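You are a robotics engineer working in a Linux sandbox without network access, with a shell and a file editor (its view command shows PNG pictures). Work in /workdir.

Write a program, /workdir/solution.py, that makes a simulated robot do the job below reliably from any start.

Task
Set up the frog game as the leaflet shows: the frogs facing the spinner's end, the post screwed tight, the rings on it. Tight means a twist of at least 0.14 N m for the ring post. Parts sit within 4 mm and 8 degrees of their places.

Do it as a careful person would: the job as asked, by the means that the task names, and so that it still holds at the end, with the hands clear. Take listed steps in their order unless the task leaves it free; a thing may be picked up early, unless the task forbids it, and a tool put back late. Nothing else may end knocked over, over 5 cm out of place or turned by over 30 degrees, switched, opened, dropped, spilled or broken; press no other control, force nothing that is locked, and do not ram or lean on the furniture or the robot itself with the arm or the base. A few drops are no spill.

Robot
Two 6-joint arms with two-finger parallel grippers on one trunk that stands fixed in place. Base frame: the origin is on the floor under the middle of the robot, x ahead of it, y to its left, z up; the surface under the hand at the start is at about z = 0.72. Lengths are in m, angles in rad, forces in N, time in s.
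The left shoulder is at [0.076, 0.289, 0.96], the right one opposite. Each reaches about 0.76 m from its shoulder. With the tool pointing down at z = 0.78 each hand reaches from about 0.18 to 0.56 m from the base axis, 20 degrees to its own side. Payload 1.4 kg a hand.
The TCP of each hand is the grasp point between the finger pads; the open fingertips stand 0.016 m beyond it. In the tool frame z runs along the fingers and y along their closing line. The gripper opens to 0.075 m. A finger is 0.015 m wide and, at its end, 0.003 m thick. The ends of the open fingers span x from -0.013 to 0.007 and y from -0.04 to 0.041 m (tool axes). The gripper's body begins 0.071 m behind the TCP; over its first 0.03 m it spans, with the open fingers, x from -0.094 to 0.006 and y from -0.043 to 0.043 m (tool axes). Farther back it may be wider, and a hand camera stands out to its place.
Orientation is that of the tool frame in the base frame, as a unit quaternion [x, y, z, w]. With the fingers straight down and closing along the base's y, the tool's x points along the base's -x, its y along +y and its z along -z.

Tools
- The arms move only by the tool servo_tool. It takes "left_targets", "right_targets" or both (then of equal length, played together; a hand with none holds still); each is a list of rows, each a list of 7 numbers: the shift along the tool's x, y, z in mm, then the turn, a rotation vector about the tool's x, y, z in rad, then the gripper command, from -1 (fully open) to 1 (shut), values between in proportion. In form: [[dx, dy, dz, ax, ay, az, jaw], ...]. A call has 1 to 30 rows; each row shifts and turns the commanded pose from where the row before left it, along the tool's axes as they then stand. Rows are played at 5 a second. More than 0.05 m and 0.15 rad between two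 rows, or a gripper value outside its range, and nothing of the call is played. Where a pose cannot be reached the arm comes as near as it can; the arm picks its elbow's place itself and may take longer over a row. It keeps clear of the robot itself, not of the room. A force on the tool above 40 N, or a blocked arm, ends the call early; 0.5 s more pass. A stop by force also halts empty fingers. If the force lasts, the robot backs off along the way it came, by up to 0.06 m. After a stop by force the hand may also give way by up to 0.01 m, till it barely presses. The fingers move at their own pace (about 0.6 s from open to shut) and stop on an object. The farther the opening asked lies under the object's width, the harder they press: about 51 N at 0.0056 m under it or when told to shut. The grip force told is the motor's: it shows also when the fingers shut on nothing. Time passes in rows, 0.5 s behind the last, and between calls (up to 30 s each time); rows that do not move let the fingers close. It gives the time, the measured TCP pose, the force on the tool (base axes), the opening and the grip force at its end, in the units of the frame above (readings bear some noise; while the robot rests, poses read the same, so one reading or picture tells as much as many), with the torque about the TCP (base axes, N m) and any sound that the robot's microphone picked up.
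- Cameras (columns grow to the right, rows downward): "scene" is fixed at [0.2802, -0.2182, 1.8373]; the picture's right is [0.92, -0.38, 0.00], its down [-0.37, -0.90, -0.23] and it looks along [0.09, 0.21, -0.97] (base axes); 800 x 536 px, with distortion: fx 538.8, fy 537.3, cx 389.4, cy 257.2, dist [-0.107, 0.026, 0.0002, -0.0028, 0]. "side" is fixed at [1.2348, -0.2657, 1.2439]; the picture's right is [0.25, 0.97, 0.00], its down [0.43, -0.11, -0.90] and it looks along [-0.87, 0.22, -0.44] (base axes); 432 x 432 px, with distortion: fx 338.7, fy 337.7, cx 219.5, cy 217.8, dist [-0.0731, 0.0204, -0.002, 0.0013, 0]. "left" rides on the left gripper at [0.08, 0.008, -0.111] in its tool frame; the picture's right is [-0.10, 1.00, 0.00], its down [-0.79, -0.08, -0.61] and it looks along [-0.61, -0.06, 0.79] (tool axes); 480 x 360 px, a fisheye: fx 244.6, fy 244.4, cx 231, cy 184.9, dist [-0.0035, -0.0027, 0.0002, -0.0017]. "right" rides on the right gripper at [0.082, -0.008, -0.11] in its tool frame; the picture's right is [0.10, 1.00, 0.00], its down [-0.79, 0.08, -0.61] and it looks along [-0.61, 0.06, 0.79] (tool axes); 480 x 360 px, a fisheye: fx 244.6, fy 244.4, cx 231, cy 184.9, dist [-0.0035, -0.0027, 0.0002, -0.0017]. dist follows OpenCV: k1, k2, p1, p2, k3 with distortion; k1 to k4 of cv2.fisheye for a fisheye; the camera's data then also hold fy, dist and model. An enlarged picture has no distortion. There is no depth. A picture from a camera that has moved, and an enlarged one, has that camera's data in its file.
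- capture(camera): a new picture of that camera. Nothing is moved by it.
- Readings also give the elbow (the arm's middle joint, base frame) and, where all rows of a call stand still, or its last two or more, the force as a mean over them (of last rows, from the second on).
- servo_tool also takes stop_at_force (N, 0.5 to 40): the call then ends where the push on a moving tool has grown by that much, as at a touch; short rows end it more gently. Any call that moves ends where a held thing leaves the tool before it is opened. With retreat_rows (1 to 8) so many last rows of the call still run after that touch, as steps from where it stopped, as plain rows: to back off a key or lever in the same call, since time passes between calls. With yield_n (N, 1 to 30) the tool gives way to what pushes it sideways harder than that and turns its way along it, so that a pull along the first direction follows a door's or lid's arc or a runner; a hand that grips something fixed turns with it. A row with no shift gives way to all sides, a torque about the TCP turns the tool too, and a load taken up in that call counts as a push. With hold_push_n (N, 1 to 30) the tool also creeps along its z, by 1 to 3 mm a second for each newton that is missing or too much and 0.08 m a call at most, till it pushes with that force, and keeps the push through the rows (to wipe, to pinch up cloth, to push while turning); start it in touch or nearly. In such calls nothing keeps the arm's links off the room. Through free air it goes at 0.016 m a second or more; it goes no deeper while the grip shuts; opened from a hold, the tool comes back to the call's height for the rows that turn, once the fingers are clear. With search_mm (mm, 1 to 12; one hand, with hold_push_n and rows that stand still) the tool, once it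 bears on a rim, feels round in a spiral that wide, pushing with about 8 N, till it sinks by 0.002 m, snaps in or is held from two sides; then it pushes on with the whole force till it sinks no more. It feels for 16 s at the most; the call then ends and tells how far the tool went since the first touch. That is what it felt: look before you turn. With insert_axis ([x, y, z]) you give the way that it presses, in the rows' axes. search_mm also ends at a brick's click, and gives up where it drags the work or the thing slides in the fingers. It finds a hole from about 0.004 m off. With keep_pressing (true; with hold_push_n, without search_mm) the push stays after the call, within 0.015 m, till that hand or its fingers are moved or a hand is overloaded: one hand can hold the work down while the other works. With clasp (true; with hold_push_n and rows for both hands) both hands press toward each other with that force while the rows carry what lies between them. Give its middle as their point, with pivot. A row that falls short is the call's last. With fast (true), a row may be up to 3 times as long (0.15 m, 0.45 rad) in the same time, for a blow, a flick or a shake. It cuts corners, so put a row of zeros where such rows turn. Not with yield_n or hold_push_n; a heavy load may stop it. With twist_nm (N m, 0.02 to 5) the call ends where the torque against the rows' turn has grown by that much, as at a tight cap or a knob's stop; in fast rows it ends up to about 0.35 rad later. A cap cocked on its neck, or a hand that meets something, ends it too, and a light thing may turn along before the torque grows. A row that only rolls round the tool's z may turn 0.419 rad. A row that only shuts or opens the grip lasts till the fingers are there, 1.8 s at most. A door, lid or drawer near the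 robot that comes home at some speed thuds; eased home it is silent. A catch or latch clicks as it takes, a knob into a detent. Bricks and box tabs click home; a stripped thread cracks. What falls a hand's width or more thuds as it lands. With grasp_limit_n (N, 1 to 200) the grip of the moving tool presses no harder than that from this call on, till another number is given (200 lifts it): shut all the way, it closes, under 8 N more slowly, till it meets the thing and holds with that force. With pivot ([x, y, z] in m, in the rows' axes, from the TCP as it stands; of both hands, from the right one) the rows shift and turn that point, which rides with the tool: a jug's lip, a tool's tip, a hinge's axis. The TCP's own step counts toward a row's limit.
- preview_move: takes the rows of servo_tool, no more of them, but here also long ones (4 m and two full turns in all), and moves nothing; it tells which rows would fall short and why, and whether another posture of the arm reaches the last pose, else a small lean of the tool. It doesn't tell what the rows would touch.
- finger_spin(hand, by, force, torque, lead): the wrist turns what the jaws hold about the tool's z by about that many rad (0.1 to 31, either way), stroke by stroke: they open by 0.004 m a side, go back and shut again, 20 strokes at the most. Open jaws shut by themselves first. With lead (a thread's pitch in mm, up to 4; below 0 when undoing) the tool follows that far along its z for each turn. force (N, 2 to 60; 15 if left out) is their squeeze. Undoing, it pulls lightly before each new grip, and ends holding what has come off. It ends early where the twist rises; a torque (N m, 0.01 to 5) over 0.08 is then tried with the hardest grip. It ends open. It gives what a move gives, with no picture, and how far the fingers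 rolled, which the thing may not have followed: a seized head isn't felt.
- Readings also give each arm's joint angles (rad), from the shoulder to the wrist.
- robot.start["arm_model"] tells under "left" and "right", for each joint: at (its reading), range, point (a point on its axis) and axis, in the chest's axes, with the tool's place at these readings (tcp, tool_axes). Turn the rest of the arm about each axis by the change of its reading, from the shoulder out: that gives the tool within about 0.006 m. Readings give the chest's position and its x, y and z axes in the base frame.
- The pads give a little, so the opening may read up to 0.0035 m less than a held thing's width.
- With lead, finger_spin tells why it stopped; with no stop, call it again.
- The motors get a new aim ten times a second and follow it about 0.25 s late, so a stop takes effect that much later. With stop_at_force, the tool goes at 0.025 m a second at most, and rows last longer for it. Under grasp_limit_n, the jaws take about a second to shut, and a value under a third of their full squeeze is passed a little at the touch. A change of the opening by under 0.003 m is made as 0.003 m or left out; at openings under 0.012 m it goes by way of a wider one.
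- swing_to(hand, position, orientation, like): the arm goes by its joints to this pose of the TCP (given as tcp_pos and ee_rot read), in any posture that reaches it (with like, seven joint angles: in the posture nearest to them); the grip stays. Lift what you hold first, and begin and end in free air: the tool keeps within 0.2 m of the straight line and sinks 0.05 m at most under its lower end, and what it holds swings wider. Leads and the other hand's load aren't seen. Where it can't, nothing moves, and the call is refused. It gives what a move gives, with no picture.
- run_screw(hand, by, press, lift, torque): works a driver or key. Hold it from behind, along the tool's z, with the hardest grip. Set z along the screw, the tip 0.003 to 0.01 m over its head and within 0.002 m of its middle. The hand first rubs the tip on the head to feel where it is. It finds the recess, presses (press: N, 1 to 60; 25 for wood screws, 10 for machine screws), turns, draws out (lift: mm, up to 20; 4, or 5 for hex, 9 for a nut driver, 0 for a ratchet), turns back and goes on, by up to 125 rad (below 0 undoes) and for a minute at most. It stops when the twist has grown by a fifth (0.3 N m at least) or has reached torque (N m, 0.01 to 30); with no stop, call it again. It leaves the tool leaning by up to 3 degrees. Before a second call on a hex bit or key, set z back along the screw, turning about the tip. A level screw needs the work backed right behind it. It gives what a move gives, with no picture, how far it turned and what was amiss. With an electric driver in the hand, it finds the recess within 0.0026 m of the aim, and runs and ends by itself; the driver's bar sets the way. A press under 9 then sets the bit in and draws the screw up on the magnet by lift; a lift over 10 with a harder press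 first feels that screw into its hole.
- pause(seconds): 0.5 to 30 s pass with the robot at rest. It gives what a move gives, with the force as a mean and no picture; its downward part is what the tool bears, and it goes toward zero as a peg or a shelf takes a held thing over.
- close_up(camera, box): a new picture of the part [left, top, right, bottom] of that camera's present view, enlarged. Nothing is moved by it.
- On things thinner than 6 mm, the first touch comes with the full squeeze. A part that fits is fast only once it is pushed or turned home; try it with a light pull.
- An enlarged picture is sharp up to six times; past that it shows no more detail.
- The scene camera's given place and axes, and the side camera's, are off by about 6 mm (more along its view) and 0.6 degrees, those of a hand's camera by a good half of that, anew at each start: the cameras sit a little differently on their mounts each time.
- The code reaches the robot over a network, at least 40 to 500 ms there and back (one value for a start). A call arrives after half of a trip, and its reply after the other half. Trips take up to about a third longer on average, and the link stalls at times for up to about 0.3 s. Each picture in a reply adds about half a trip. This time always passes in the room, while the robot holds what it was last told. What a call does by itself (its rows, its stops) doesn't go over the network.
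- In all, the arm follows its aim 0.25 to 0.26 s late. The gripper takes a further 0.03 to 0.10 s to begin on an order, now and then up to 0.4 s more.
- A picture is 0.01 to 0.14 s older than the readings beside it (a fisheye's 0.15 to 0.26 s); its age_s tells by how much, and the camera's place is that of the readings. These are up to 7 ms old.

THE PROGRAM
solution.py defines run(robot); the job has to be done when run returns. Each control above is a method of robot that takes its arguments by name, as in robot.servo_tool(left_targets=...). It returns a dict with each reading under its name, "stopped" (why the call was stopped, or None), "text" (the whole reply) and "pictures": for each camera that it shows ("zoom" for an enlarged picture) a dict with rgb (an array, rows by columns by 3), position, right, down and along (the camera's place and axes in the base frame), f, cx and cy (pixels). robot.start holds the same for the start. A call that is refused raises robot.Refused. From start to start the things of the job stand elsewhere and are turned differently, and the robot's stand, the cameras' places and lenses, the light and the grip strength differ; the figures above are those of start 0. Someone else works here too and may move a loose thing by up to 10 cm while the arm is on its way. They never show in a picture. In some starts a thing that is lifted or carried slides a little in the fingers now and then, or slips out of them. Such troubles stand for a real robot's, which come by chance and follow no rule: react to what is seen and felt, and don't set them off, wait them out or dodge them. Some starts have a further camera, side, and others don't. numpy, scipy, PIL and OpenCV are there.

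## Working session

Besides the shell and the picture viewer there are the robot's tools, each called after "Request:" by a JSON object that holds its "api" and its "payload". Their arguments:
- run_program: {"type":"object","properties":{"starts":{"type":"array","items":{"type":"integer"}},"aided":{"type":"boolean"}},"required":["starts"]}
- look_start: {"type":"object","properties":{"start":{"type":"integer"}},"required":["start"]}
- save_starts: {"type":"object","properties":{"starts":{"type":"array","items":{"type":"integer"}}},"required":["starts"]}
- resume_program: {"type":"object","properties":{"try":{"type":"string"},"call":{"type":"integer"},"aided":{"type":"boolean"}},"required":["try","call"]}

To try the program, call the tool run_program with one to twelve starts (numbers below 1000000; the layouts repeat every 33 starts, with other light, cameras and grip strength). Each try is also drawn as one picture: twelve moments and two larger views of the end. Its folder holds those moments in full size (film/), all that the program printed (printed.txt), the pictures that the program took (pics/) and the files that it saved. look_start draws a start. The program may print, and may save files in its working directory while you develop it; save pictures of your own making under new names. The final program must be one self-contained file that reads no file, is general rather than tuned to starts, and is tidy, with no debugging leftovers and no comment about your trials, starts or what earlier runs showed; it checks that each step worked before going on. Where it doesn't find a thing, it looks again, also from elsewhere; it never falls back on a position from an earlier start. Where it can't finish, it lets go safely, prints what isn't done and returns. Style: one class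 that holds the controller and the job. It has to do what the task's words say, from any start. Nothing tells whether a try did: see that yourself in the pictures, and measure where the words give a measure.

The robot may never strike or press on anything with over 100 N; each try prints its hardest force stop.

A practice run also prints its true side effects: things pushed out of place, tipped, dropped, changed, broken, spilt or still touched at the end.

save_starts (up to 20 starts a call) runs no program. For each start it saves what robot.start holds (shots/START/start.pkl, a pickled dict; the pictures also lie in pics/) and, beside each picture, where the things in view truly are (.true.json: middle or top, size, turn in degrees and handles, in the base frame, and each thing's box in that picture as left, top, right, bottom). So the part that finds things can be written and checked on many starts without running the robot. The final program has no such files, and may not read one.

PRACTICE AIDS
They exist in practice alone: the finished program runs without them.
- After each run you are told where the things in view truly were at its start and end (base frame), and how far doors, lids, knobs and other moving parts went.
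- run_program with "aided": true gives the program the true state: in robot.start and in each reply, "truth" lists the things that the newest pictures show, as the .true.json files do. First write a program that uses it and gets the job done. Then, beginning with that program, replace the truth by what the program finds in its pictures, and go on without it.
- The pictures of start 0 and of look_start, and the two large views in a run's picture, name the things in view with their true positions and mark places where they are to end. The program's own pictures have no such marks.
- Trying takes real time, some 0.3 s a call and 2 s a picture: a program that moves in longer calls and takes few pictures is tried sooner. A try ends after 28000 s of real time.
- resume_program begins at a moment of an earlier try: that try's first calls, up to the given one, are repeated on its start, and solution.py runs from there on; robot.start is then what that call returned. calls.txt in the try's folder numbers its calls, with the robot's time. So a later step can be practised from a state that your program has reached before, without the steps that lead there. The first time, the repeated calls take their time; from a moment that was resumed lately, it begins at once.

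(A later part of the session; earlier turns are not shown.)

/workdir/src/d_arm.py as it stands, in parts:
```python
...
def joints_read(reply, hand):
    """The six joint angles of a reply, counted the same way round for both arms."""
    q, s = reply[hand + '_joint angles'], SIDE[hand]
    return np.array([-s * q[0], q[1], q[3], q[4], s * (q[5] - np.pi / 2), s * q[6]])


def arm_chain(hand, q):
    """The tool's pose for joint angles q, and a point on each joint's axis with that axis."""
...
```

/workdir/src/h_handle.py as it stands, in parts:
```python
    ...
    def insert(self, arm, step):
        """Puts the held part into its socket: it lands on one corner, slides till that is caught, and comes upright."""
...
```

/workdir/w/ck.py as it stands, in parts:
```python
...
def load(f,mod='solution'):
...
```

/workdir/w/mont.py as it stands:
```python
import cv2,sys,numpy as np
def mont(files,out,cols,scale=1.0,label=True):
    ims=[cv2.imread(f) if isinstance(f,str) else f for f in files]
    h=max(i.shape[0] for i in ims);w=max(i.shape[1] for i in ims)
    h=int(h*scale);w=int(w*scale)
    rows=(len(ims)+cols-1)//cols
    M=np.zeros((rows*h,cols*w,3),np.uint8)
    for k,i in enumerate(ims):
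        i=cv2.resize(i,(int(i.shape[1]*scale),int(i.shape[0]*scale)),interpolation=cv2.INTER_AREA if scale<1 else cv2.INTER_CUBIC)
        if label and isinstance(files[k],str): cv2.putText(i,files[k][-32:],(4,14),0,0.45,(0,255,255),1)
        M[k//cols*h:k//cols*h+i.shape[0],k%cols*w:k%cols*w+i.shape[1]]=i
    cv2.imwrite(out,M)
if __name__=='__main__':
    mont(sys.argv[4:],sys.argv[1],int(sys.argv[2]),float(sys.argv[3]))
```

```bash
cd /workdir; sed -n 220,245p runs/041*/trace.txt | cut -c1-200; python3 - <<'E'
import pickle,numpy as np
np.set_printoptions(precision=3,suppress=True,linewidth=170)
L=pickle.load(open('runs/041_start3/log.pkl','rb'))
for e in L:
    if 329<=e['n']<=349:
        r=e['reply']
        print(e['n'],e['call'],len(e['kw'].get('right_targets',[])),r.get('clock'),r.get('right_tcp_pos'),r.get('right_gripper_width'),r.get('right_grip_force'),r.get('stopped'))
print([e for e in L if e['n']==337][0]['reply']['text'])
print(np.array([e for e in L if e['n']==337][0]['kw']['right_targets']))
E
cat runs/041*/printed.txt | tail -20; grep -h "large frog" runs/0*/trace.txt | grep plan | cut -c1-150
```

```text
[328 685s] locate tray sup=0.81 n=296 sh=0.31 off=[ 0.08 -0.08 -0.61  0.18  0.08 -0.12]
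[328 685s] inspect sup=0.86 n=1007 sh=0.73 off=[-0.6  -0.63 -0.09 -0.14  0.07 -0.07]
[328 685s]   other sup=0.86 n=1006 sh=0.73 off=[-0.61 -0.69 -0.04 -0.18  0.08 -0.07] z=[0.79 0.74 0.48] astray=False
== checkpoint 8 call 328 cpu 145
[328 685s] plan large frog hand=right cost=2.12 rest=False tilt=34.0 rough=False
[331 696s] locate large frog sup=0.88 n=361 sh=1.00 off=[ 2.32  0.71 -0.26  0.17 -0.89 -0.22]
[335 701s] at grip miss=[ 0.66  0.09  0.16  0.1   0.02 -0.03]
[336 703s] shut width=43.4 force=53.2 miss=[ 0.69  0.07 -0.01 -0.04  0.07  0.03]
[337] REPLY stopped in row 6 (right hand): the held thing left the tool; the commanded pose is now the measured one []
[337 705s] TROUBLE the right arm was stopped: stopped in row 6 (right hand): the held thing left the tool; the commanded pose is now the measured one 
[340 710s] locate large frog sup=0.78 n=403 sh=1.00 off=[-13.8  -18.93   1.57  -0.14   0.21  13.94]
[340 710s] plan large frog hand=right cost=1.81 rest=False tilt=34.0 rough=False
[342 716s] locate large frog sup=0.88 n=356 sh=1.00 off=[ 1.16  3.65 -0.97  0.32 -0.98  1.78]
[344 720s] at grip miss=[-0.06 -0.01 -0.01  0.09 -0.13 -0.14]
[345 721s] shut width=43.4 force=52.7 miss=[ 0.7   0.46  0.15  0.11  0.03 -0.21]
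[346] REPLY stopped in row 6 (right hand): the held thing left the tool; the commanded pose is now the measured one []
[346 723s] TROUBLE the right arm was stopped: stopped in row 6 (right hand): the held thing left the tool; the commanded pose is now the measured one 
[349 730s] held large frog sup=0.18 n=282 sh=0.85 off=[-0.33 -0.16 -1.97  0.26 -0.2  -0.07] slid=False
[349 730s] locate deck sup=0.80 n=843 sh=0.65 off=[ 0.59 -0.4  -1.42 -0.03 -0.43 -0.57]
[351 736s] locate deck sup=0.75 n=822 sh=0.55 off=[-0.53  0.36  0.26  0.12  0.17  0.52]
[351 736s] watch sup=0.00 n=0 sh=0.00 off=[ 5.65  9.72 10.7  16.    0.    0.  ]
[354 743s] held large frog sup=0.23 n=283 sh=0.85 off=[ 0.06  2.96 -4.04  0.05  0.22  0.02] slid=False
[354 743s] locate deck sup=0.83 n=794 sh=0.61 off=[-1.26 -0.4  -2.12 -0.27 -0.35  0.36]
[356 747s] held large frog sup=0.24 n=284 sh=0.85 off=[-0.04  2.69 -3.99  0.09  0.35 -0.02] slid=False
[356 747s] locate deck sup=0.83 n=796 sh=0.61 off=[-0.53 -1.11 -3.54 -0.53 -0.34  0.17]
[361] REPLY stopped in row 3 (right hand): the arm was blocked; the commanded pose is now the measured one []
329 servo_tool 0 692.1 [0.1343, -0.5435, 1.0208] 0.0338 0.1 None
330 servo_tool 14 695.8 [0.4736, -0.3778, 0.8023] 0.0598 0.1 None
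331 close_up 0 None None None None None
332 servo_tool 2 697.6 [0.4752, -0.3828, 0.8051] 0.0598 0.0 None
333 servo_tool 6 699.4 [0.4731, -0.3782, 0.7443] 0.0598 0.1 None
334 servo_tool 2 700.4 [0.4728, -0.3813, 0.7452] 0.0598 0.0 None
335 servo_tool 2 701.4 [0.4733, -0.3811, 0.7463] 0.0598 0.0 None
336 servo_tool 1 702.9 [0.4731, -0.3809, 0.7463] 0.0434 53.2 None
337 servo_tool 6 704.7 [0.4746, -0.3833, 0.7883] 0.0 29.7 stopped in row 6 (right hand): the held thing left the tool; the commanded pose is now the measured one
338 pause 0 706.3 [0.4746, -0.383, 0.788] 0.0 39.2 None
339 servo_tool 16 710.5 [0.43, -0.4468, 0.899] 0.0 38.8 None
340 close_up 0 None None None None None
341 servo_tool 18 716.2 [0.464, -0.3633, 0.8041] 0.0595 0.1 None
342 close_up 0 None None None None None
343 servo_tool 3 717.8 [0.4687, -0.3674, 0.8057] 0.0595 0.0 None
344 servo_tool 6 719.7 [0.4658, -0.3651, 0.7464] 0.0595 0.1 None
345 servo_tool 1 721.3 [0.4654, -0.3648, 0.7461] 0.0434 52.7 None
346 servo_tool 6 722.7 [0.4639, -0.3667, 0.783] 0.033 52.7 stopped in row 6 (right hand): the held thing left the tool; the commanded pose is now the measured one
347 pause 0 724.3 [0.4637, -0.366, 0.7822] 0.033 52.8 None
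348 servo_tool 19 730.0 [0.438, 0.1127, 0.8819] 0.0328 52.8 None
349 close_up 0 None None None None None
clock: 704.7
left_tcp_pos: [0.1484, 0.5052, 1.0146]
left_ee_rot: [-0.529, 0.842, 0.075, 0.079]
left_contact_force: [0.8, -0.1, 0.6]
left_moment: [-0.02, 0.0, 0.02]
left_gripper_width: 0.0549
left_grip_force: 0.1
left_joint angles: [-1.131, -0.204, 0.0, 1.855, 1.278, 1.613, -0.014]
left_elbow: [0.0459, 0.2697, 1.219]
right_tcp_pos: [0.4746, -0.3833, 0.7883]
right_ee_rot: [0.16, 0.935, -0.053, 0.311]
right_contact_force: [0.7, 0.0, -1.3]
right_moment: [-0.01, -0.02, 0.0]
right_gripper_width: 0.0
right_grip_force: 29.7
right_joint angles: [-0.173, 0.49, 0.0, 2.147, -0.133, 1.67, 0.133]
right_elbow: [0.2018, -0.325, 1.1928]
right joints allow a turn about the tool's z of: [1.92, -2.269]
chest position: [0.0001, 0.0, 0.9599]
chest axes: [[1.0, 0.0, 0.0], [0.0, 1.0, 0.0], [0.0, 0.0, 1.0]]
stopped in row 6 (right hand): the held thing left the tool; the commanded pose is now the measured one
[[-6.704  0.462 -5.662 -0.002 -0.002  0.001  1.   ]
 [-7.117  0.022 -9.663  0.    -0.    -0.     1.   ]
 [-7.103  0.019 -9.673  0.    -0.    -0.     1.   ]
 [-3.827  0.008 -5.233  0.    -0.    -0.     1.   ]
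 [-1.253 -0.002 -1.766  0.    -0.    -0.     1.   ]
 [-0.415 -0.001 -0.591  0.    -0.    -0.     1.   ]]
FAILED no large frog was found
[423 831s] plan large frog hand=right cost=5.58 rest=False tilt=26.0
[290 598s] plan large frog hand=right cost=6.68 rest=False tilt=26.0
[293 609s] plan large frog hand=right cost=5.0 rest=True tilt=2.0
[305 630s] plan large frog hand=right cost=1.95 rest=False tilt=34.0
[397 798s] plan large frog hand=right cost=3.27 rest=False tilt=34.0 rough=False
[328 685s] plan large frog hand=right cost=2.12 rest=False tilt=34.0 rough=False
[340 710s] plan large frog hand=right cost=1.81 rest=False tilt=34.0 rough=False
```

```bash
cd /workdir; grep -hE -A4 "plan (large|small) frog" runs/03[6-9]*/trace.txt | grep -E "plan|shut" | cut -c1-170; grep -hE "frog" runs/039*/trace.txt | grep -E "held|inspect" | cut -c1-170; sed -n '/checkpoint 8 /,/checkpoint 11 /p' runs/039*/trace.txt | cut -c1-170
```

```text
[423 831s] plan large frog hand=right cost=5.58 rest=False tilt=26.0
[430 848s] shut width=49.3 miss=[ 0.11  0.15  0.46 -0.07  0.13  0.04]
[444 873s] plan small frog hand=right cost=2.52 rest=False tilt=42.0
[452 886s] shut width=28.8 miss=[-0.57  0.43  0.32  0.16 -0.17  0.1 ]
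[471 915s] plan small frog hand=right cost=5.42 rest=True tilt=26.0
[476 926s] shut width=28.8 miss=[ 0.71 -0.44  0.42  0.07  0.03 -0.16]
[483 941s] plan small frog hand=right cost=1.9 rest=False tilt=18.0
[489 951s] shut width=33.1 miss=[ 0.15  0.03  0.29  0.05  0.14 -0.11]
[290 598s] plan large frog hand=right cost=6.68 rest=False tilt=26.0
[293 609s] plan large frog hand=right cost=5.0 rest=True tilt=2.0
[298 619s] shut width=43.5 force=60.3 miss=[ 0.13  0.81  0.32  0.05  0.28 -0.2 ]
[305 630s] plan large frog hand=right cost=1.95 rest=False tilt=34.0
[312 642s] shut width=43.1 force=59.6 miss=[0.14 0.79 0.24 0.17 0.1  0.1 ]
[329 673s] plan small frog hand=right cost=5.26 rest=True tilt=18.0
[334 685s] shut width=28.8 force=59.8 miss=[ 0.07  0.05  0.   -0.18  0.1  -0.03]
[341 697s] plan small frog hand=left cost=2.12 rest=False tilt=26.0
[348 717s] shut width=28.8 force=60.6 miss=[-0.28  0.89  0.54  0.07  0.08 -0.14]
[364 745s] plan small frog hand=right cost=3.65 rest=False tilt=26.0
[373 764s] shut width=32.9 force=59.8 miss=[-0.45  1.06 -0.64 -0.06 -0.07 -0.06]
[61 145s] plan small frog hand=right cost=6.39 rest=True tilt=18.0 rough=False
[71 174s] shut width=28.8 force=54.6 miss=[ 0.04 -1.5   0.38 -0.12  0.25  0.03]
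[397 798s] plan large frog hand=right cost=3.27 rest=False tilt=34.0 rough=False
[407 820s] shut width=43.2 force=55.0 miss=[ 0.41 -0.19  0.27  0.02 -0.32  0.07]
[426 851s] plan small frog hand=left cost=2.54 rest=False tilt=34.0 rough=False
[436 875s] shut width=28.8 force=55.5 miss=[ 1.34 -0.94  0.34  0.05  0.01  0.11]
[452 903s] plan small frog hand=right cost=2.67 rest=False tilt=34.0 rough=False
[459 919s] shut width=28.8 force=54.9 miss=[ 0.12 -0.03  0.93  0.07 -0.14 -0.02]
[74 182s] held small frog sup=0.86 n=220 sh=0.87 off=[-0.16 -0.54 -0.42  0.3  -0.3  -0.07] slid=False
[410 825s] held large frog sup=0.74 n=299 sh=0.90 off=[ 0.06 -0.78 -0.5   0.35 -0.19 -0.06] slid=False
[412 829s] held large frog sup=0.73 n=300 sh=0.90 off=[ 0.06 -1.   -0.4   0.11 -0.2  -0.09] slid=False
[439 881s] held small frog sup=0.76 n=206 sh=0.85 off=[ 0.22 -1.58 -0.26  0.2   0.03  0.11] slid=False
[441 885s] held small frog sup=0.72 n=205 sh=0.85 off=[ 0.16 -1.46 -0.25 -0.04  0.08  0.14] slid=False
[462 925s] held small frog sup=0.76 n=205 sh=0.86 off=[-0.05 -1.    0.04  0.12 -0.13 -0.09] slid=False
== checkpoint 8 call 397 cpu 137
[397 798s] plan large frog hand=right cost=3.27 rest=False tilt=34.0 rough=False
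[400 810s] locate large frog sup=0.89 n=359 sh=1.00 off=[ 4.55  0.17 -0.91 -0.07 -0.61 -0.13]
[406 818s] at grip miss=[-0.91 -0.49  0.25 -0.08 -0.25 -0.01]
[407 820s] shut width=43.2 force=55.0 miss=[ 0.41 -0.19  0.27  0.02 -0.32  0.07]
[410 825s] held large frog sup=0.74 n=299 sh=0.90 off=[ 0.06 -0.78 -0.5   0.35 -0.19 -0.06] slid=False
[410 825s] locate deck sup=0.83 n=864 sh=0.65 off=[ 3.94  2.16  0.13 -0.31 -0.18 -0.49]
[412 829s] held large frog sup=0.73 n=300 sh=0.90 off=[ 0.06 -1.   -0.4   0.11 -0.2  -0.09] slid=False
[412 829s] locate deck sup=0.81 n=863 sh=0.68 off=[-1.38 -0.96  0.95 -0.33 -0.13  0.18]
[417 838s] over     low=[-4.27 -2.93 12.35] high=[-4.15 -2.83 15.54] rot=[3.03 4.17 0.02] sides=[ 1 -1]
[418 839s] landed   low=[-3.2  -1.63  1.83] high=[-3.09 -1.52  4.87] rot=[3.   3.97 0.04] sides=[ 1 -1]
[419 842s] corner   low=[ 4.65  0.86 -0.75] high=[4.73 0.88 1.94] rot=[ 2.89  3.5  -0.06] sides=[ 1 -1]
[420 843s] level    low=[ 4.61  1.27 -0.55] high=[ 4.62  1.14 -1.2 ] rot=[ 2.84 -0.85 -0.14] sides=[ 1 -1]
[421 845s] edge     low=[ 0.36  2.86 -1.04] high=[ 0.37  3.07 -1.33] rot=[ 2.19 -0.38  0.28] sides=[ 1 -1]
[422 847s] upright  low=[1.74 1.58 0.16] high=[ 1.74  1.56 -0.09] rot=[-0.14 -0.33 -0.04] sides=[ 1 -1]
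[423 848s] home     low=[-0.18 -0.32  0.66] high=[-0.18 -0.39  0.66] rot=[ 0.03 -0.   -0.1 ] sides=[ 1 -1]
[426 851s] locate deck sup=0.95 n=367 sh=0.28 off=[ 0.16 -1.35 -0.2  -0.43 -0.22 -0.07]
[426 851s] inspect sup=0.85 n=318 sh=0.89 off=[-0.06  0.81 -0.19  0.39 -0.03 -0.23]
[426 851s]   other sup=0.85 n=319 sh=0.89 off=[-0.05  0.97 -0.05  0.87 -0.   -0.29] z=[0.9  0.2  0.38] astray=False
== checkpoint 9 call 426 cpu 145
[426 851s] plan small frog hand=left cost=2.54 rest=False tilt=34.0 rough=False
[429 865s] locate small frog sup=0.90 n=242 sh=1.00 off=[-3.74  4.1   1.15  0.35 -0.13  0.32]
[435 874s] at grip miss=[ 1.53 -0.75  0.28  0.06  0.09  0.1 ]
[436 875s] shut width=28.8 force=55.5 miss=[ 1.34 -0.94  0.34  0.05  0.01  0.11]
[439 881s] held small frog sup=0.76 n=206 sh=0.85 off=[ 0.22 -1.58 -0.26  0.2   0.03  0.11] slid=False
[439 881s] locate deck sup=0.77 n=710 sh=0.54 off=[-2.13 -0.7  -0.08  0.04  0.21  0.28]
[441 885s] held small frog sup=0.72 n=205 sh=0.85 off=[ 0.16 -1.46 -0.25 -0.04  0.08  0.14] slid=False
[441 885s] locate deck sup=0.78 n=708 sh=0.54 off=[0.06 0.02 0.02 0.05 0.21 0.02]
[443 890s] over     low=[-3.45 -3.55  9.03] high=[-3.28 -3.7  12.19] rot=[ 4.22 -6.05  0.51] sides=[-1 -1]
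[444 891s] landed   low=[-4.19 -3.49  2.67] high=[-4.02 -3.41  5.85] rot=[ 4.07 -6.09  0.06] sides=[-1 -1]
[445 894s] corner   low=[ 3.11  0.53 -0.12] high=[3.24 0.46 2.75] rot=[ 3.99 -5.47  0.32] sides=[-1 -1]
[446 895s] level    low=[ 4.27  0.74 -0.26] high=[ 4.27  0.66 -0.51] rot=[3.9  0.47 0.13] sides=[-1 -1]
[447 897s] edge     low=[ 1.94  1.22 -0.37] high=[ 1.94  1.23 -0.49] rot=[ 3.53  0.22 -0.02] sides=[-1 -1]
[448 899s] upright  low=[2.41 1.03 0.54] high=[2.41 0.98 0.43] rot=[-0.39  0.2   0.1 ] sides=[-1 -1]
[449 900s] home     low=[ 2.15 -0.    0.75] high=[ 2.15 -0.05  0.66] rot=[-0.29  0.17  0.09] sides=[-1 -1]
[452 903s] locate deck sup=0.96 n=350 sh=0.26 off=[-2.09 -0.    0.09  0.07  0.23  0.18]
[452 903s] inspect sup=0.85 n=220 sh=0.89 off=[-0.16  0.66 -0.55  0.39  0.22  0.07]
[452 903s]   other sup=0.85 n=221 sh=0.89 off=[-0.21  0.89 -0.43  0.98  0.26  0.04] z=[0.67 0.22 0.72] astray=False
== checkpoint 10 call 452 cpu 154
[452 903s] plan small frog hand=right cost=2.67 rest=False tilt=34.0 rough=False
[455 914s] locate small frog sup=0.91 n=244 sh=1.00 off=[ 7.39  3.58 -0.09  0.21 -0.91  0.21]
[458 918s] at grip miss=[-0.12 -0.12  1.14 -0.03 -0.17  0.05]
[459 919s] shut width=28.8 force=54.9 miss=[ 0.12 -0.03  0.93  0.07 -0.14 -0.02]
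[462 925s] held small frog sup=0.76 n=205 sh=0.86 off=[-0.05 -1.    0.04  0.12 -0.13 -0.09] slid=False
[462 925s] locate deck sup=0.80 n=634 sh=0.49 off=[ 1.6  -0.55 -0.41 -0.29 -0.32 -0.53]
[467 933s] over     low=[-3.2  -1.52  8.56] high=[-3.05 -1.55 11.63] rot=[ 3.83  5.87 -0.25] sides=[ 1 -1]
[468 935s] landed   low=[-1.94 -1.29  2.41] high=[-1.78 -1.27  5.52] rot=[ 3.65  5.95 -0.15] sides=[ 1 -1]
[469 937s] corner   low=[ 3.17 -0.13  0.16] high=[ 3.32 -0.03  3.13] rot=[ 4.26  5.68 -0.02] sides=[ 1 -1]
[470 939s] level    low=[ 3.48  1.01 -0.18] high=[ 3.49  1.08 -0.42] rot=[ 3.98 -0.47  0.15] sides=[ 1 -1]
[471 940s] edge     low=[ 0.52  2.04 -0.04] high=[ 0.52  2.13 -0.07] rot=[ 3.48 -0.07  0.18] sides=[ 1 -1]
[472 942s] upright  low=[1.35 1.47 0.91] high=[1.35 1.52 0.84] rot=[-0.16 -0.13  0.09] sides=[ 1 -1]
[473 943s] home     low=[ 0.31 -0.01  0.98] high=[ 0.31 -0.01  0.92] rot=[ 0.06 -0.12 -0.01] sides=[ 1 -1]
[476 947s] locate deck sup=0.93 n=366 sh=0.27 off=[ 0.59 -0.48  0.24 -0.25 -0.25  0.14]
[476 947s] inspect sup=0.89 n=222 sh=0.89 off=[-0.28  0.72 -0.53  0.19 -0.02 -0.16]
[476 947s]   other sup=0.89 n=222 sh=0.89 off=[-0.29  1.02 -0.62  0.5  -0.   -0.21] z=[0.75 0.36 0.6 ] astray=False
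== checkpoint 11 call 476 cpu 159
```

```bash
cd /workdir; python3 w/mont.py w/m.png 3 0.55 runs/041_start3/v0331.jpg runs/041_start3/v0340.jpg runs/041_start3/v0342.jpg runs/041_start3/v0349.jpg runs/041_start3/v0366.jpg runs/041_start3/v0383.jpg; cat src/c_vision.py | head -150
```

```text
# ---------------------------------------------------------------- pictures

def camera_told(picture):
    axes = Rotation.from_matrix(np.array([picture['right'], picture['down'], picture['along']]).T).as_matrix()
    return pose(picture['position'], axes)


def make_view(picture, camera=None):
    """A pinhole picture with its camera's pose and a colour space in which edges are looked for."""
    rgb = np.ascontiguousarray(picture['rgb'], np.uint8)
    lab = cv2.cvtColor(cv2.GaussianBlur(rgb.astype(np.float32) / 255, (0, 0), 0.7), cv2.COLOR_RGB2LAB)
    return Record(rgb=rgb, lab=lab, f=float(picture['f']), centre=np.array([picture['cx'], picture['cy']], float),
                  camera=camera_told(picture) if camera is None else camera, size=np.array(rgb.shape[1::-1]), cache={})


def zoom_box(lens, points):
    """The box to enlarge so that it takes in these points, which are given in the frame of the lens's camera."""
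    size = np.array(lens['rgb'].shape[1::-1], float)
    off = np.linalg.norm(points[:, :2], axis=1, keepdims=True) + 1e-9
    if lens.get('model') == 'fisheye':
        radius, form = np.arctan2(off, points[:, 2:]), np.ones(2)
    else:
        radius, form = np.minimum(off / np.maximum(points[:, 2:], 0.05), 1.3), size / size[1]
    radius = radius * (1 + lens['dist'][0] * radius ** 2 + lens['dist'][1] * radius ** 4)
    uv = np.clip(lens['f'] * radius * points[:, :2] / off + [lens['cx'], lens['cy']], 0, size)
    half = np.clip(np.max(np.ptp(uv, axis=0) / form), size[0] / form[0] / 6, size[1] - 2) * form / 2
    middle = np.clip((uv.min(0) + uv.max(0)) / 2, half + 0.5, size - half - 0.5)
    return [float(v) for v in np.r_[middle - half, middle + half]]


def project(view, points):
    return view.f * points[..., :2] / np.maximum(points[..., 2:], 1e-3) + view.centre


def ramp(value, zero, one):
    return np.clip((value - zero) / (one - zero), 0, 1)


def likeness(lab, stuff):
    """How well colours suit a material, from 0 to 1."""
    light, chroma = lab[..., 0], np.hypot(lab[..., 1], lab[..., 2])
    strength = chroma / (light + 12)
    if stuff == 'black':
        return np.maximum(ramp(light, 48, 34), ramp(chroma, 24, 14))
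    if stuff == 'mouth':
        return ramp(light, 48, 34) * ramp(lab[..., 1] - 0.7 * lab[..., 2], -1, 3)
    if stuff == 'paper':
        return ramp(light, 30, 50) * ramp(strength, 0.3, 0.2)
    if stuff == 'steel':
        return 0.5 + 0.5 * ramp(strength, 0.4, 0.2)
    hue, width = HUES[stuff]
    off = np.abs(wrap(np.degrees(np.arctan2(lab[..., 2], lab[..., 1])) - hue, 360))
    return ramp(off, width + 10, width) * ramp(strength, 0.14, 0.30)


HUES = {'wood': (64, 16), 'green': (145, 26), 'blue': (284, 22), 'red': (32, 16), 'yellow': (88, 16),
        'brass': (88, 20), 'pale': (82, 22)}


def seen_edges(view, model, T, screens=()):
    """The edges of the model at T as they would lie in the picture; screens are models, with poses, in the way.

    Samples weigh the more, the fewer others run the same way.
    """
    eye, world = view.camera[:3, 3], T
    T = inverse(view.camera) @ T
    edges = outline(model, inverse(T)[:3, 3])
    points = apply(T, edges.points)
    uv = project(view, points)
    keep = (points[:, 2] > 0.02) & np.all((uv > 4) & (uv < view.size - 5), axis=1)
    ahead = apply(world, edges.points)
    ahead += 3 * MM * unit(eye - ahead)
    for other, U in screens:
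        back = inverse(U)
        keep[keep] = ~hidden(other, apply(back, ahead[keep]), apply(back, eye), 0.7 * MM)
    points, uv = points[keep], uv[keep]
    along = unit(project(view, points + 1e-4 * edges.along[keep] @ T[:3, :3].T) - uv)
    normal = along[:, ::-1] * [1, -1]
    out = project(view, points + 1e-4 * edges.out[keep] @ T[:3, :3].T) - uv
    normal *= np.where(np.sum(normal * out, 1) < 0, -1, 1)[:, None]
    ways = ((normal @ [1, 1j]) ** 2)[:, None] ** np.arange(4)
    weight = np.maximum((ways @ (ways.conj().sum(0) * (1, 1.5, 1, 0.5))).real / 4 + 6, 6) ** -0.7
    return Record(points=edges.points[keep], uv=uv, normal=normal, kind=edges.kind[keep], stuff=edges.stuff[keep],
                  weight=weight / max(weight.sum(), 1e-9), share=len(uv) / max(len(keep), 1))


def edge_candidates(view, edges, reach):
    """Up to four colour steps across each edge sample: their offsets in pixels and how likely each is."""
    steps = np.arange(-reach - 4, reach + 5, dtype=np.float32)
    profile = 0
    for side in (-2, -1, 0, 1, 2):
        at = (edges.uv + side * edges.normal[:, ::-1] * [1, -1])[:, None] + steps[:, None] * edges.normal[:, None]
        profile = profile + cv2.remap(view.lab, at.astype(np.float32), None, cv2.INTER_LINEAR,
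                                      borderMode=cv2.BORDER_REPLICATE) / 5
    slope = (profile[:, 2:] - profile[:, :-2]) / 2
    size = np.linalg.norm(slope, axis=2)
    before, here, after = size[:, 2:-4], size[:, 3:-3], size[:, 4:-2]
    like = np.zeros(profile.shape[:2], np.float32)
    for index in np.unique(edges.stuff):
        like[edges.stuff == index] = likeness(profile[edges.stuff == index], STUFFS[index])
    inside = np.maximum(like[:, :-8], like[:, 2:-6])
    outside = np.minimum(like[:, 8:], like[:, 6:-2])
    shiny = edges.stuff[:, None] == STUFFS.index('steel')
    crease = (np.where(shiny | (slope[:, 3:-3, 0] < 0), 1.0, 0.6) * (0.04 + 0.96 * np.maximum(inside, outside))
              * (0.45 + 0.55 * np.minimum(inside, outside)))
    suits = np.where(edges.kind[:, None], (0.04 + 0.96 * inside) * (1 - 0.35 * outside), crease)
    worth = np.where((here > before) & (here >= after), suits * ramp(here, 0.5, 1.2) * here / (here + 2.0), 0)
    offset = steps[4:-4] + 0.5 * (before - after) / np.minimum(before - 2 * here + after, -1e-6)
    best = np.argsort(-worth, axis=1)[:, :4]
    worth = np.take_along_axis(worth, best, 1)
    return np.where(worth > 0, np.take_along_axis(offset, best, 1), 0), worth


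def edge_slopes(view, T, points, normal):
    """How far edge points move across their edges, in pixels, for a nudge of the model."""
    q = apply(T, points)
    across = np.c_[normal, -np.sum(normal * q[:, :2], 1) / q[:, 2]] * (view.f / q[:, 2:]) @ T[:3, :3]
    return np.c_[across, np.cross(points, across)]


def spread(shifts, turns):
    """Information matrix for the given uncertainties in mm and degrees."""
    return np.diag(1 / np.r_[np.broadcast_to(shifts, 3) * MM, np.broadcast_to(turns, 3) * DEG] ** 2)


NO_FIT = Record(T=None, support=0.0, count=0, share=0.0)


def refine(view, model, T, prior, trust, screens=(), blurs=(4.0, 2.0, 1.0, 0.7)):
    """Pulls the model at T onto the picture's edges, held to the pose prior by the information trust.

    All outlines may seem to swell or shrink a little, so that a thing's apparent width says little of its distance.
    """
    result = Record(**{**vars(NO_FIT), 'T': T})
    back = inverse(view.camera)
    pixel = pixel_size(view, apply(T, (model.low + model.high) / 2))
    held, swell = np.diag(np.full(7, (pixel / (0.25 * MM)) ** 2)), 0.0
    held[:6, :6] = trust
    for blur in np.unique(np.maximum(blurs, min(0.4 * MM / pixel, 2.0)))[::-1]:
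        edges = seen_edges(view, model, T, screens)
        if len(edges.uv) < 8:
            return result
        offset, worth = edge_candidates(view, edges, int(2.5 * blur + 2))
        scale = 1 / (0.35 * (1 + len(edges.uv) / 20) ** 0.5 * max(1.0, blur)) ** 2
        for _ in range(4):
            moved = np.sum((project(view, apply(back @ T, edges.points)) - edges.uv) * edges.normal, 1)
            miss = offset - (moved + swell * edges.kind)[:, None]
            pull = worth * np.exp(-0.5 * (miss / blur) ** 2)
            weight = pull.sum(1) / (pull.sum(1) + 0.15)
            miss = np.sum(pull * miss, 1) / (pull.sum(1) + 1e-9)
```

View /workdir/w/m.png

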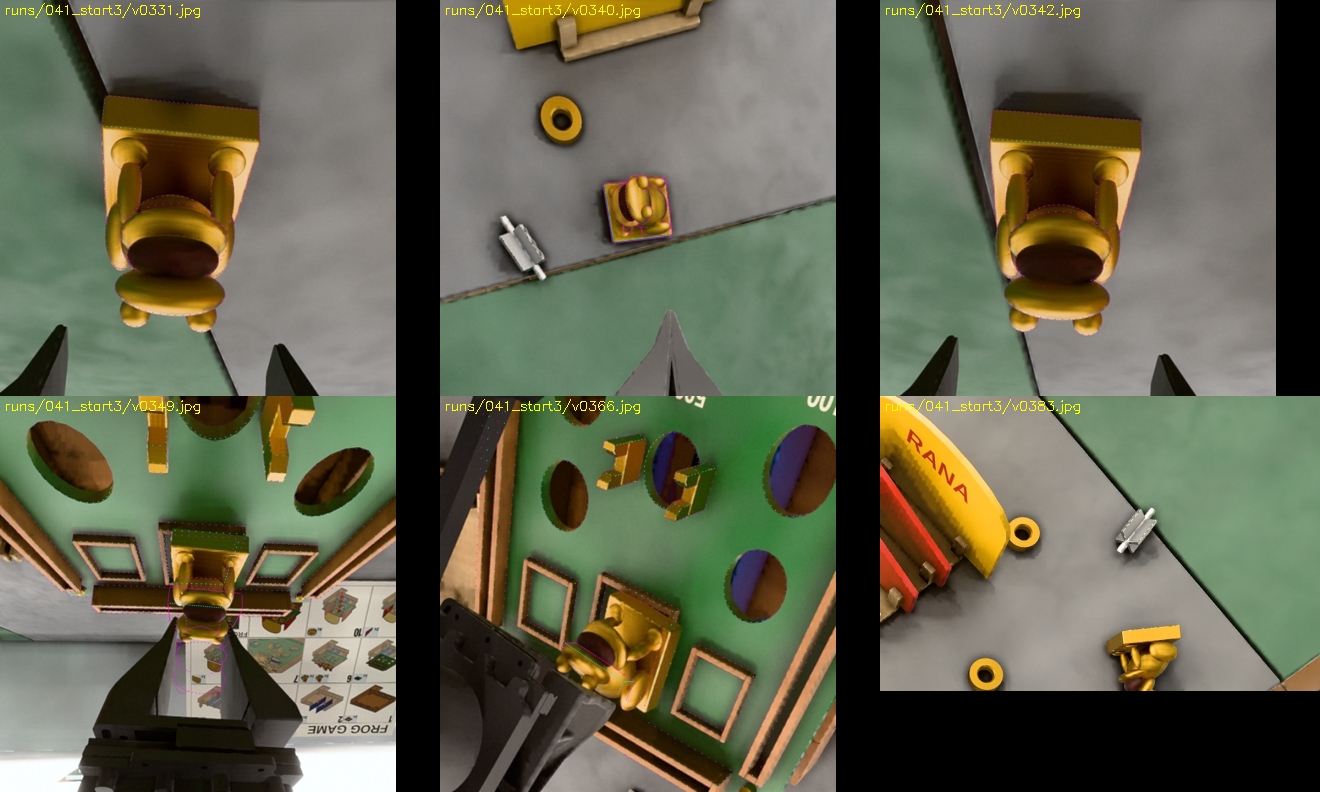

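```bash
cd /workdir; cat > w/oor.py <<'E'
import pickle,numpy as np,sys,glob
sys.path.insert(0,'.');import solution as S
np.set_printoptions(precision=3,suppress=True,linewidth=170)
for f in sorted(glob.glob('runs/0[34]*/log.pkl')):
  L=pickle.load(open(f,'rb'))
  for i,e in enumerate(L):
    r=e['reply']
    if 'out of reach' in r['text']:
        hand=[k for k in e['kw'] if 'targets' in k][0][:-8]
        print(f,e['n'],hand,len(e['kw'][hand+'_targets']),r['text'].split('\n')[-1][:300])
        print('  q',S.joints_read(r,hand),'aim',e['arms'][hand]['aim'],'bias',e['arms'][hand]['bias'])
        print('  prev',S.joints_read([x for x in L[:i] if hand+'_tcp_pos' in x['reply']][-1]['reply'],hand))
E
python3 w/oor.py
```

```text
runs/039_start2/log.pkl 516 right 20 chest axes: [[1.0, 0.0, 0.0], [0.0, 1.0, 0.0], [0.0, 0.0, 1.0]]
  q [-0.103  1.218  0.351  1.295  1.203  1.176] aim [-0.118  1.478  0.236  1.133  1.267  1.187] bias [ 0.003 -0.008  0.001  0.002 -0.003 -0.006]
  prev [ 0.463  0.82   1.265  0.703 -0.584  0.857]
runs/040_start3/log.pkl 193 right 30 chest axes: [[1.0, 0.0, 0.0], [0.0, 1.0, 0.0], [0.0, 0.0, 1.0]]
  q [ 0.152 -0.309  2.733  0.517  0.398 -0.429] aim [-0.042  0.326  2.595  0.222  0.859  1.659] bias [ 0.003  0.002 -0.001  0.    -0.002 -0.005]
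  prev [ 0.283  0.089  2.829 -0.124  0.086 -1.864]
runs/040_start3/log.pkl 195 right 30 chest axes: [[1.0, 0.0, 0.0], [0.0, 1.0, 0.0], [0.0, 0.0, 1.0]]
  q [ 0.148 -0.309  2.728  0.525  0.398 -0.424] aim [-0.042  0.326  2.595  0.222  0.859  1.659] bias [ 0.003  0.002 -0.001  0.    -0.002 -0.005]
  prev [ 0.152 -0.309  2.733  0.517  0.398 -0.429]
runs/040_start3/log.pkl 197 right 30 chest axes: [[1.0, 0.0, 0.0], [0.0, 1.0, 0.0], [0.0, 0.0, 1.0]]
  q [ 0.15  -0.311  2.728  0.529  0.398 -0.424] aim [-0.042  0.326  2.595  0.222  0.859  1.659] bias [ 0.003  0.002 -0.001  0.    -0.002 -0.005]
  prev [ 0.148 -0.309  2.728  0.525  0.398 -0.424]
runs/040_start3/log.pkl 199 right 30 chest axes: [[1.0, 0.0, 0.0], [0.0, 1.0, 0.0], [0.0, 0.0, 1.0]]
  q [ 0.15  -0.311  2.726  0.529  0.398 -0.424] aim [-0.042  0.326  2.595  0.222  0.859  1.659] bias [ 0.003  0.002 -0.001  0.    -0.002 -0.005]
  prev [ 0.15  -0.311  2.728  0.529  0.398 -0.424]
runs/041_start3/log.pkl 375 right 28 stops so far: 1
  q [-1.466  0.15   2.318  1.131  0.667  0.405] aim [ 0.841  1.043  0.72   1.033 -0.191 -0.827] bias [ 0.086  0.1    0.091  0.141  0.118 -0.053]
  prev [-1.436  0.016  2.206  1.058  0.52   0.272]
runs/041_start3/log.pkl 411 right 12 stops so far: 1
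  q [-0.524  0.993  0.764  1.489  0.604 -1.272] aim [-1.351  0.315  1.734  1.297  0.347 -1.063] bias [ 0.039  0.139 -0.099  0.214  0.065 -0.085]
  prev [-0.515  1.     0.764  1.487  0.581 -1.267]
```

```bash
cd /workdir; cat > w/bias.py <<'E'
import pickle,numpy as np,sys,glob
np.set_printoptions(precision=3,suppress=True,linewidth=170)
for f,lim in (('runs/039_start2/log.pkl',500),('runs/041_start3/log.pkl',348),('runs/038_start1/log.pkl',400)):
  L=pickle.load(open(f,'rb'))
  for h in ('left','right'):
    B=np.array([e['arms'][h]['bias'] for e in L if e['n']<lim]);print(f,h,B.min(0),B.max(0))
L=pickle.load(open('runs/041_start3/log.pkl','rb'))
for e in L:
  if 347<e['n']<415 and e['call']=='servo_tool' and 'right_targets' in e['kw']:print(e['n'],len(e['kw']['right_targets']),e['arms']['right']['bias'],e['reply']['right_contact_force'],e['reply']['right_gripper_width'])
E
python3 w/bias.py | head -50; grep -n "REPLY\|stops so far" runs/041*/calls.txt | head; sed -n 372,378p runs/041*/calls.txt | cut -c1-250
```

```text
runs/039_start2/log.pkl left [-0.002 -0.018 -0.016 -0.025 -0.003 -0.011] [0.006 0.004 0.006 0.009 0.015 0.005]
runs/039_start2/log.pkl right [-0.007 -0.023 -0.045 -0.027 -0.011 -0.004] [0.003 0.01  0.017 0.024 0.008 0.008]
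runs/041_start3/log.pkl left [-0.007 -0.014 -0.012 -0.012 -0.003 -0.002] [0.002 0.006 0.012 0.007 0.007 0.01 ]
runs/041_start3/log.pkl right [-0.007 -0.015 -0.019 -0.008 -0.002 -0.002] [0.    0.008 0.009 0.017 0.008 0.011]
runs/038_start1/log.pkl left [-0.004 -0.017 -0.01  -0.026 -0.003 -0.004] [0.007 0.006 0.008 0.009 0.007 0.004]
runs/038_start1/log.pkl right [-0.01  -0.02  -0.02  -0.018 -0.013 -0.005] [0.003 0.005 0.018 0.018 0.014 0.006]
348 19 [-0.003  0.003 -0.015  0.011  0.006  0.004] [-1.1, -1.1, 7.4] 0.0328
353 5 [-0.002  0.011  0.009 -0.016  0.016  0.001] [-1.9, -1.5, 11.8] 0.0328
355 5 [-0.001  0.041  0.019  0.     0.041 -0.002] [-1.8, -2.6, 13.7] 0.0328
357 5 [-0.002  0.067  0.035  0.006  0.07  -0.002] [-5.6, -6.4, 17.3] 0.0328
358 4 [-0.001  0.09   0.059  0.008  0.1   -0.002] [-3.9, -4.2, 22.0] 0.0328
359 4 [-0.001  0.119  0.064  0.029  0.126 -0.002] [-4.5, -6.5, 25.0] 0.0328
360 4 [-0.001  0.141  0.076  0.04   0.146 -0.002] [-6.5, -6.4, 27.0] 0.0328
361 3 [ 0.     0.156  0.08   0.055  0.146 -0.002] [-1.6, -1.4, 4.4] 0.0328
363 5 [ 0.     0.156  0.08   0.055  0.146 -0.002] [2.4, -0.3, 5.0] 0.0328
368 9 [0.008 0.162 0.091 0.08  0.158 0.002] [1.8, -3.6, 8.5] 0.0328
371 26 [0.026 0.16  0.151 0.081 0.178 0.007] [2.4, -2.9, 1.6] 0.0326
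375 28 [ 0.086  0.1    0.091  0.141  0.118 -0.053] [1.0, 0.8, -0.7] 0.0325
376 1 [ 0.086  0.1    0.091  0.141  0.118 -0.053] [-1.3, 0.4, -4.8] 0.0325
378 28 [ 0.086  0.1    0.091  0.141  0.118 -0.053] [1.1, 0.1, 0.0] 0.0
380 10 [-0.003  0.003 -0.015  0.011  0.006  0.004] [3.1, -2.0, 0.2] 0.0
382 12 [ 0.057  0.063  0.043  0.071 -0.054 -0.056] [0.9, -0.2, 1.3] 0.0
394 14 [ 0.117  0.013 -0.017  0.131 -0.114 -0.083] [-4.1, 0.2, -1.7] 0.0
396 8 [ 0.057  0.073  0.043  0.101 -0.054 -0.07 ] [2.7, -0.6, 0.4] 0.0
398 27 [ 0.054  0.133 -0.017  0.161  0.006 -0.072] [-1.4, -1.7, -0.3] 0.0
400 9 [ 0.028  0.186 -0.077  0.221  0.066 -0.073] [2.3, -2.6, 10.3] 0.0
402 30 [ 0.088  0.126 -0.137  0.281  0.126 -0.013] [-0.2, -0.1, 0.2] 0.0
403 4 [ 0.088  0.126 -0.137  0.281  0.126 -0.013] [-3.9, 1.6, -1.3] 0.0
405 11 [ 0.05   0.162 -0.077  0.221  0.066 -0.073] [0.8, -1.0, -0.2] 0.0
407 6 [ 0.075  0.14  -0.101  0.251  0.126 -0.072] [3.9, 0.9, 1.7] 0.0
409 12 [ 0.068  0.199 -0.159  0.274  0.125 -0.072] [-7.8, 6.4, -1.4] 0.0
411 12 [ 0.039  0.139 -0.099  0.214  0.065 -0.085] [6.2, -3.8, 1.0] 0.0
413 7 [ 0.039  0.139 -0.099  0.214  0.065 -0.085] [1.1, -1.1, 0.9] 0.0
372 789.1 s servo_tool
373 789.2 s close_up
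374 796.0 s servo_tool
375 797.9 s servo_tool
376 798.8 s servo_tool
377 800.4 s pause
378 805.1 s servo_tool
```

```bash
cd /workdir; python3 - <<'E'
import pickle,numpy as np,sys,glob
sys.path.insert(0,'.');import solution as S
np.set_printoptions(precision=3,suppress=True,linewidth=170)
L=pickle.load(open('runs/041_start3/log.pkl','rb'))
for n in (361,375,376,411):print(n,[e for e in L if e['n']==n][0]['reply']['text'].split('chest axes')[1][60:700])
for f,lim in (('runs/039_start2/log.pkl',500),('runs/041_start3/log.pkl',362),('runs/038_start1/log.pkl',400)):
  L=pickle.load(open(f,'rb'));out=[]
  for e,nx in zip(L,L[1:]):
    if e['call']!='servo_tool' or e['n']>lim:continue
    h=[k for k in e['kw'] if 'targets' in k][0][:-8]
    a,b=e['arms'][h],nx['arms'][h]
    if np.abs(a['bias']-b['bias']).max()>1e-6 and len(e['kw'][h+'_targets'])>1:
        q=S.joints_read(e['reply'],h);d=S.arm_chain(h,q)[0][:3,3]-S.arm_chain(h,a['aim'])[0][:3,3]
        if np.linalg.norm(d)>0.007 and len(e['kw'][h+'_targets'])<30:out.append((e['n'],h,len(e['kw'][h+'_targets']),(d*1e3).round(1),(a['aim']-q).round(3),e['reply'][h+'_gripper_width']))
  print(f);[print(' ',*o) for o in out]
E
```

```text
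361 , 1.0]]
stops so far: 1
stopped in row 3 (right hand): the arm was blocked; the commanded pose is now the measured one
375 so far: 1
376 so far: 1
411 so far: 1
runs/039_start2/log.pkl
  384 left 6 [-9.1 -3.7 -9.5] [ 0.003 -0.014 -0.011 -0.015 -0.001 -0.002] 0.0448
  408 right 6 [ -8.5  -5.1 -10.5] [ 0.004 -0.013 -0.012 -0.011 -0.001 -0.006] 0.0432
  409 right 12 [-6.8 -0.3 -7.6] [-0.004 -0.006 -0.008 -0.013 -0.012  0.   ] 0.0432
  427 right 25 [ 1.  -5.4  6.6] [-0.001 -0.016  0.037 -0.012  0.007  0.002] 0.0541
  437 left 6 [-2.5  4.4 -8.4] [-0.    -0.017  0.007 -0.018  0.001  0.001] 0.0288
  486 right 6 [-1.  -2.2 -9.9] [ 0.002 -0.017 -0.008  0.022  0.007 -0.003] 0.0528
runs/041_start3/log.pkl
  317 left 6 [-6.9 -1.9 -5.6] [ 0.001 -0.01  -0.012 -0.004 -0.    -0.   ] 0.045
  348 right 19 [ 4.  -2.  13.1] [ 0.004  0.011  0.027 -0.031  0.014 -0.005] 0.0328
  353 right 5 [ 9.6  5.3 25.8] [-0.001  0.033  0.014  0.019  0.028 -0.007] 0.0328
  355 right 5 [ 8.8  5.1 24.5] [-0.003  0.029  0.019  0.01   0.033  0.002] 0.0328
  357 right 5 [11.4  4.4 26. ] [ 0.001  0.028  0.027  0.007  0.034 -0.001] 0.0328
  358 right 4 [ 9.4  5.7 24.1] [-0.002  0.033  0.009  0.025  0.03  -0.001] 0.0328
  359 right 4 [ 8.1  6.  21.6] [-0.002  0.026  0.016  0.016  0.023 -0.001] 0.0328
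  360 right 4 [ 7.1  4.  14.1] [ 0.005  0.019  0.007  0.019  0.001 -0.002] 0.0328
runs/038_start1/log.pkl
  201 right 6 [-6.9 -0.4 -7.6] [ 0.003 -0.007 -0.008 -0.011  0.002  0.   ] 0.0104
  279 left 6 [-9.  -2.4 -7.6] [ 0.004 -0.01  -0.015 -0.008 -0.     0.002] 0.0448
  280 left 13 [-6.4 -3.6 -3.9] [ 0.012 -0.008 -0.002 -0.007  0.007 -0.008] 0.0448
  314 right 16 [-9.2 -3.8 -6.9] [-0.004  0.004 -0.023 -0.014 -0.009 -0.008] 0.0431
  349 left 6 [-0.2  4.3 -6.1] [-0.004 -0.011 -0.002 -0.006  0.001  0.001] 0.0288
  399 right 6 [-5.3 -2.2 -6.7] [ 0.008 -0.016 -0.009  0.007  0.     0.   ] 0.0526
```

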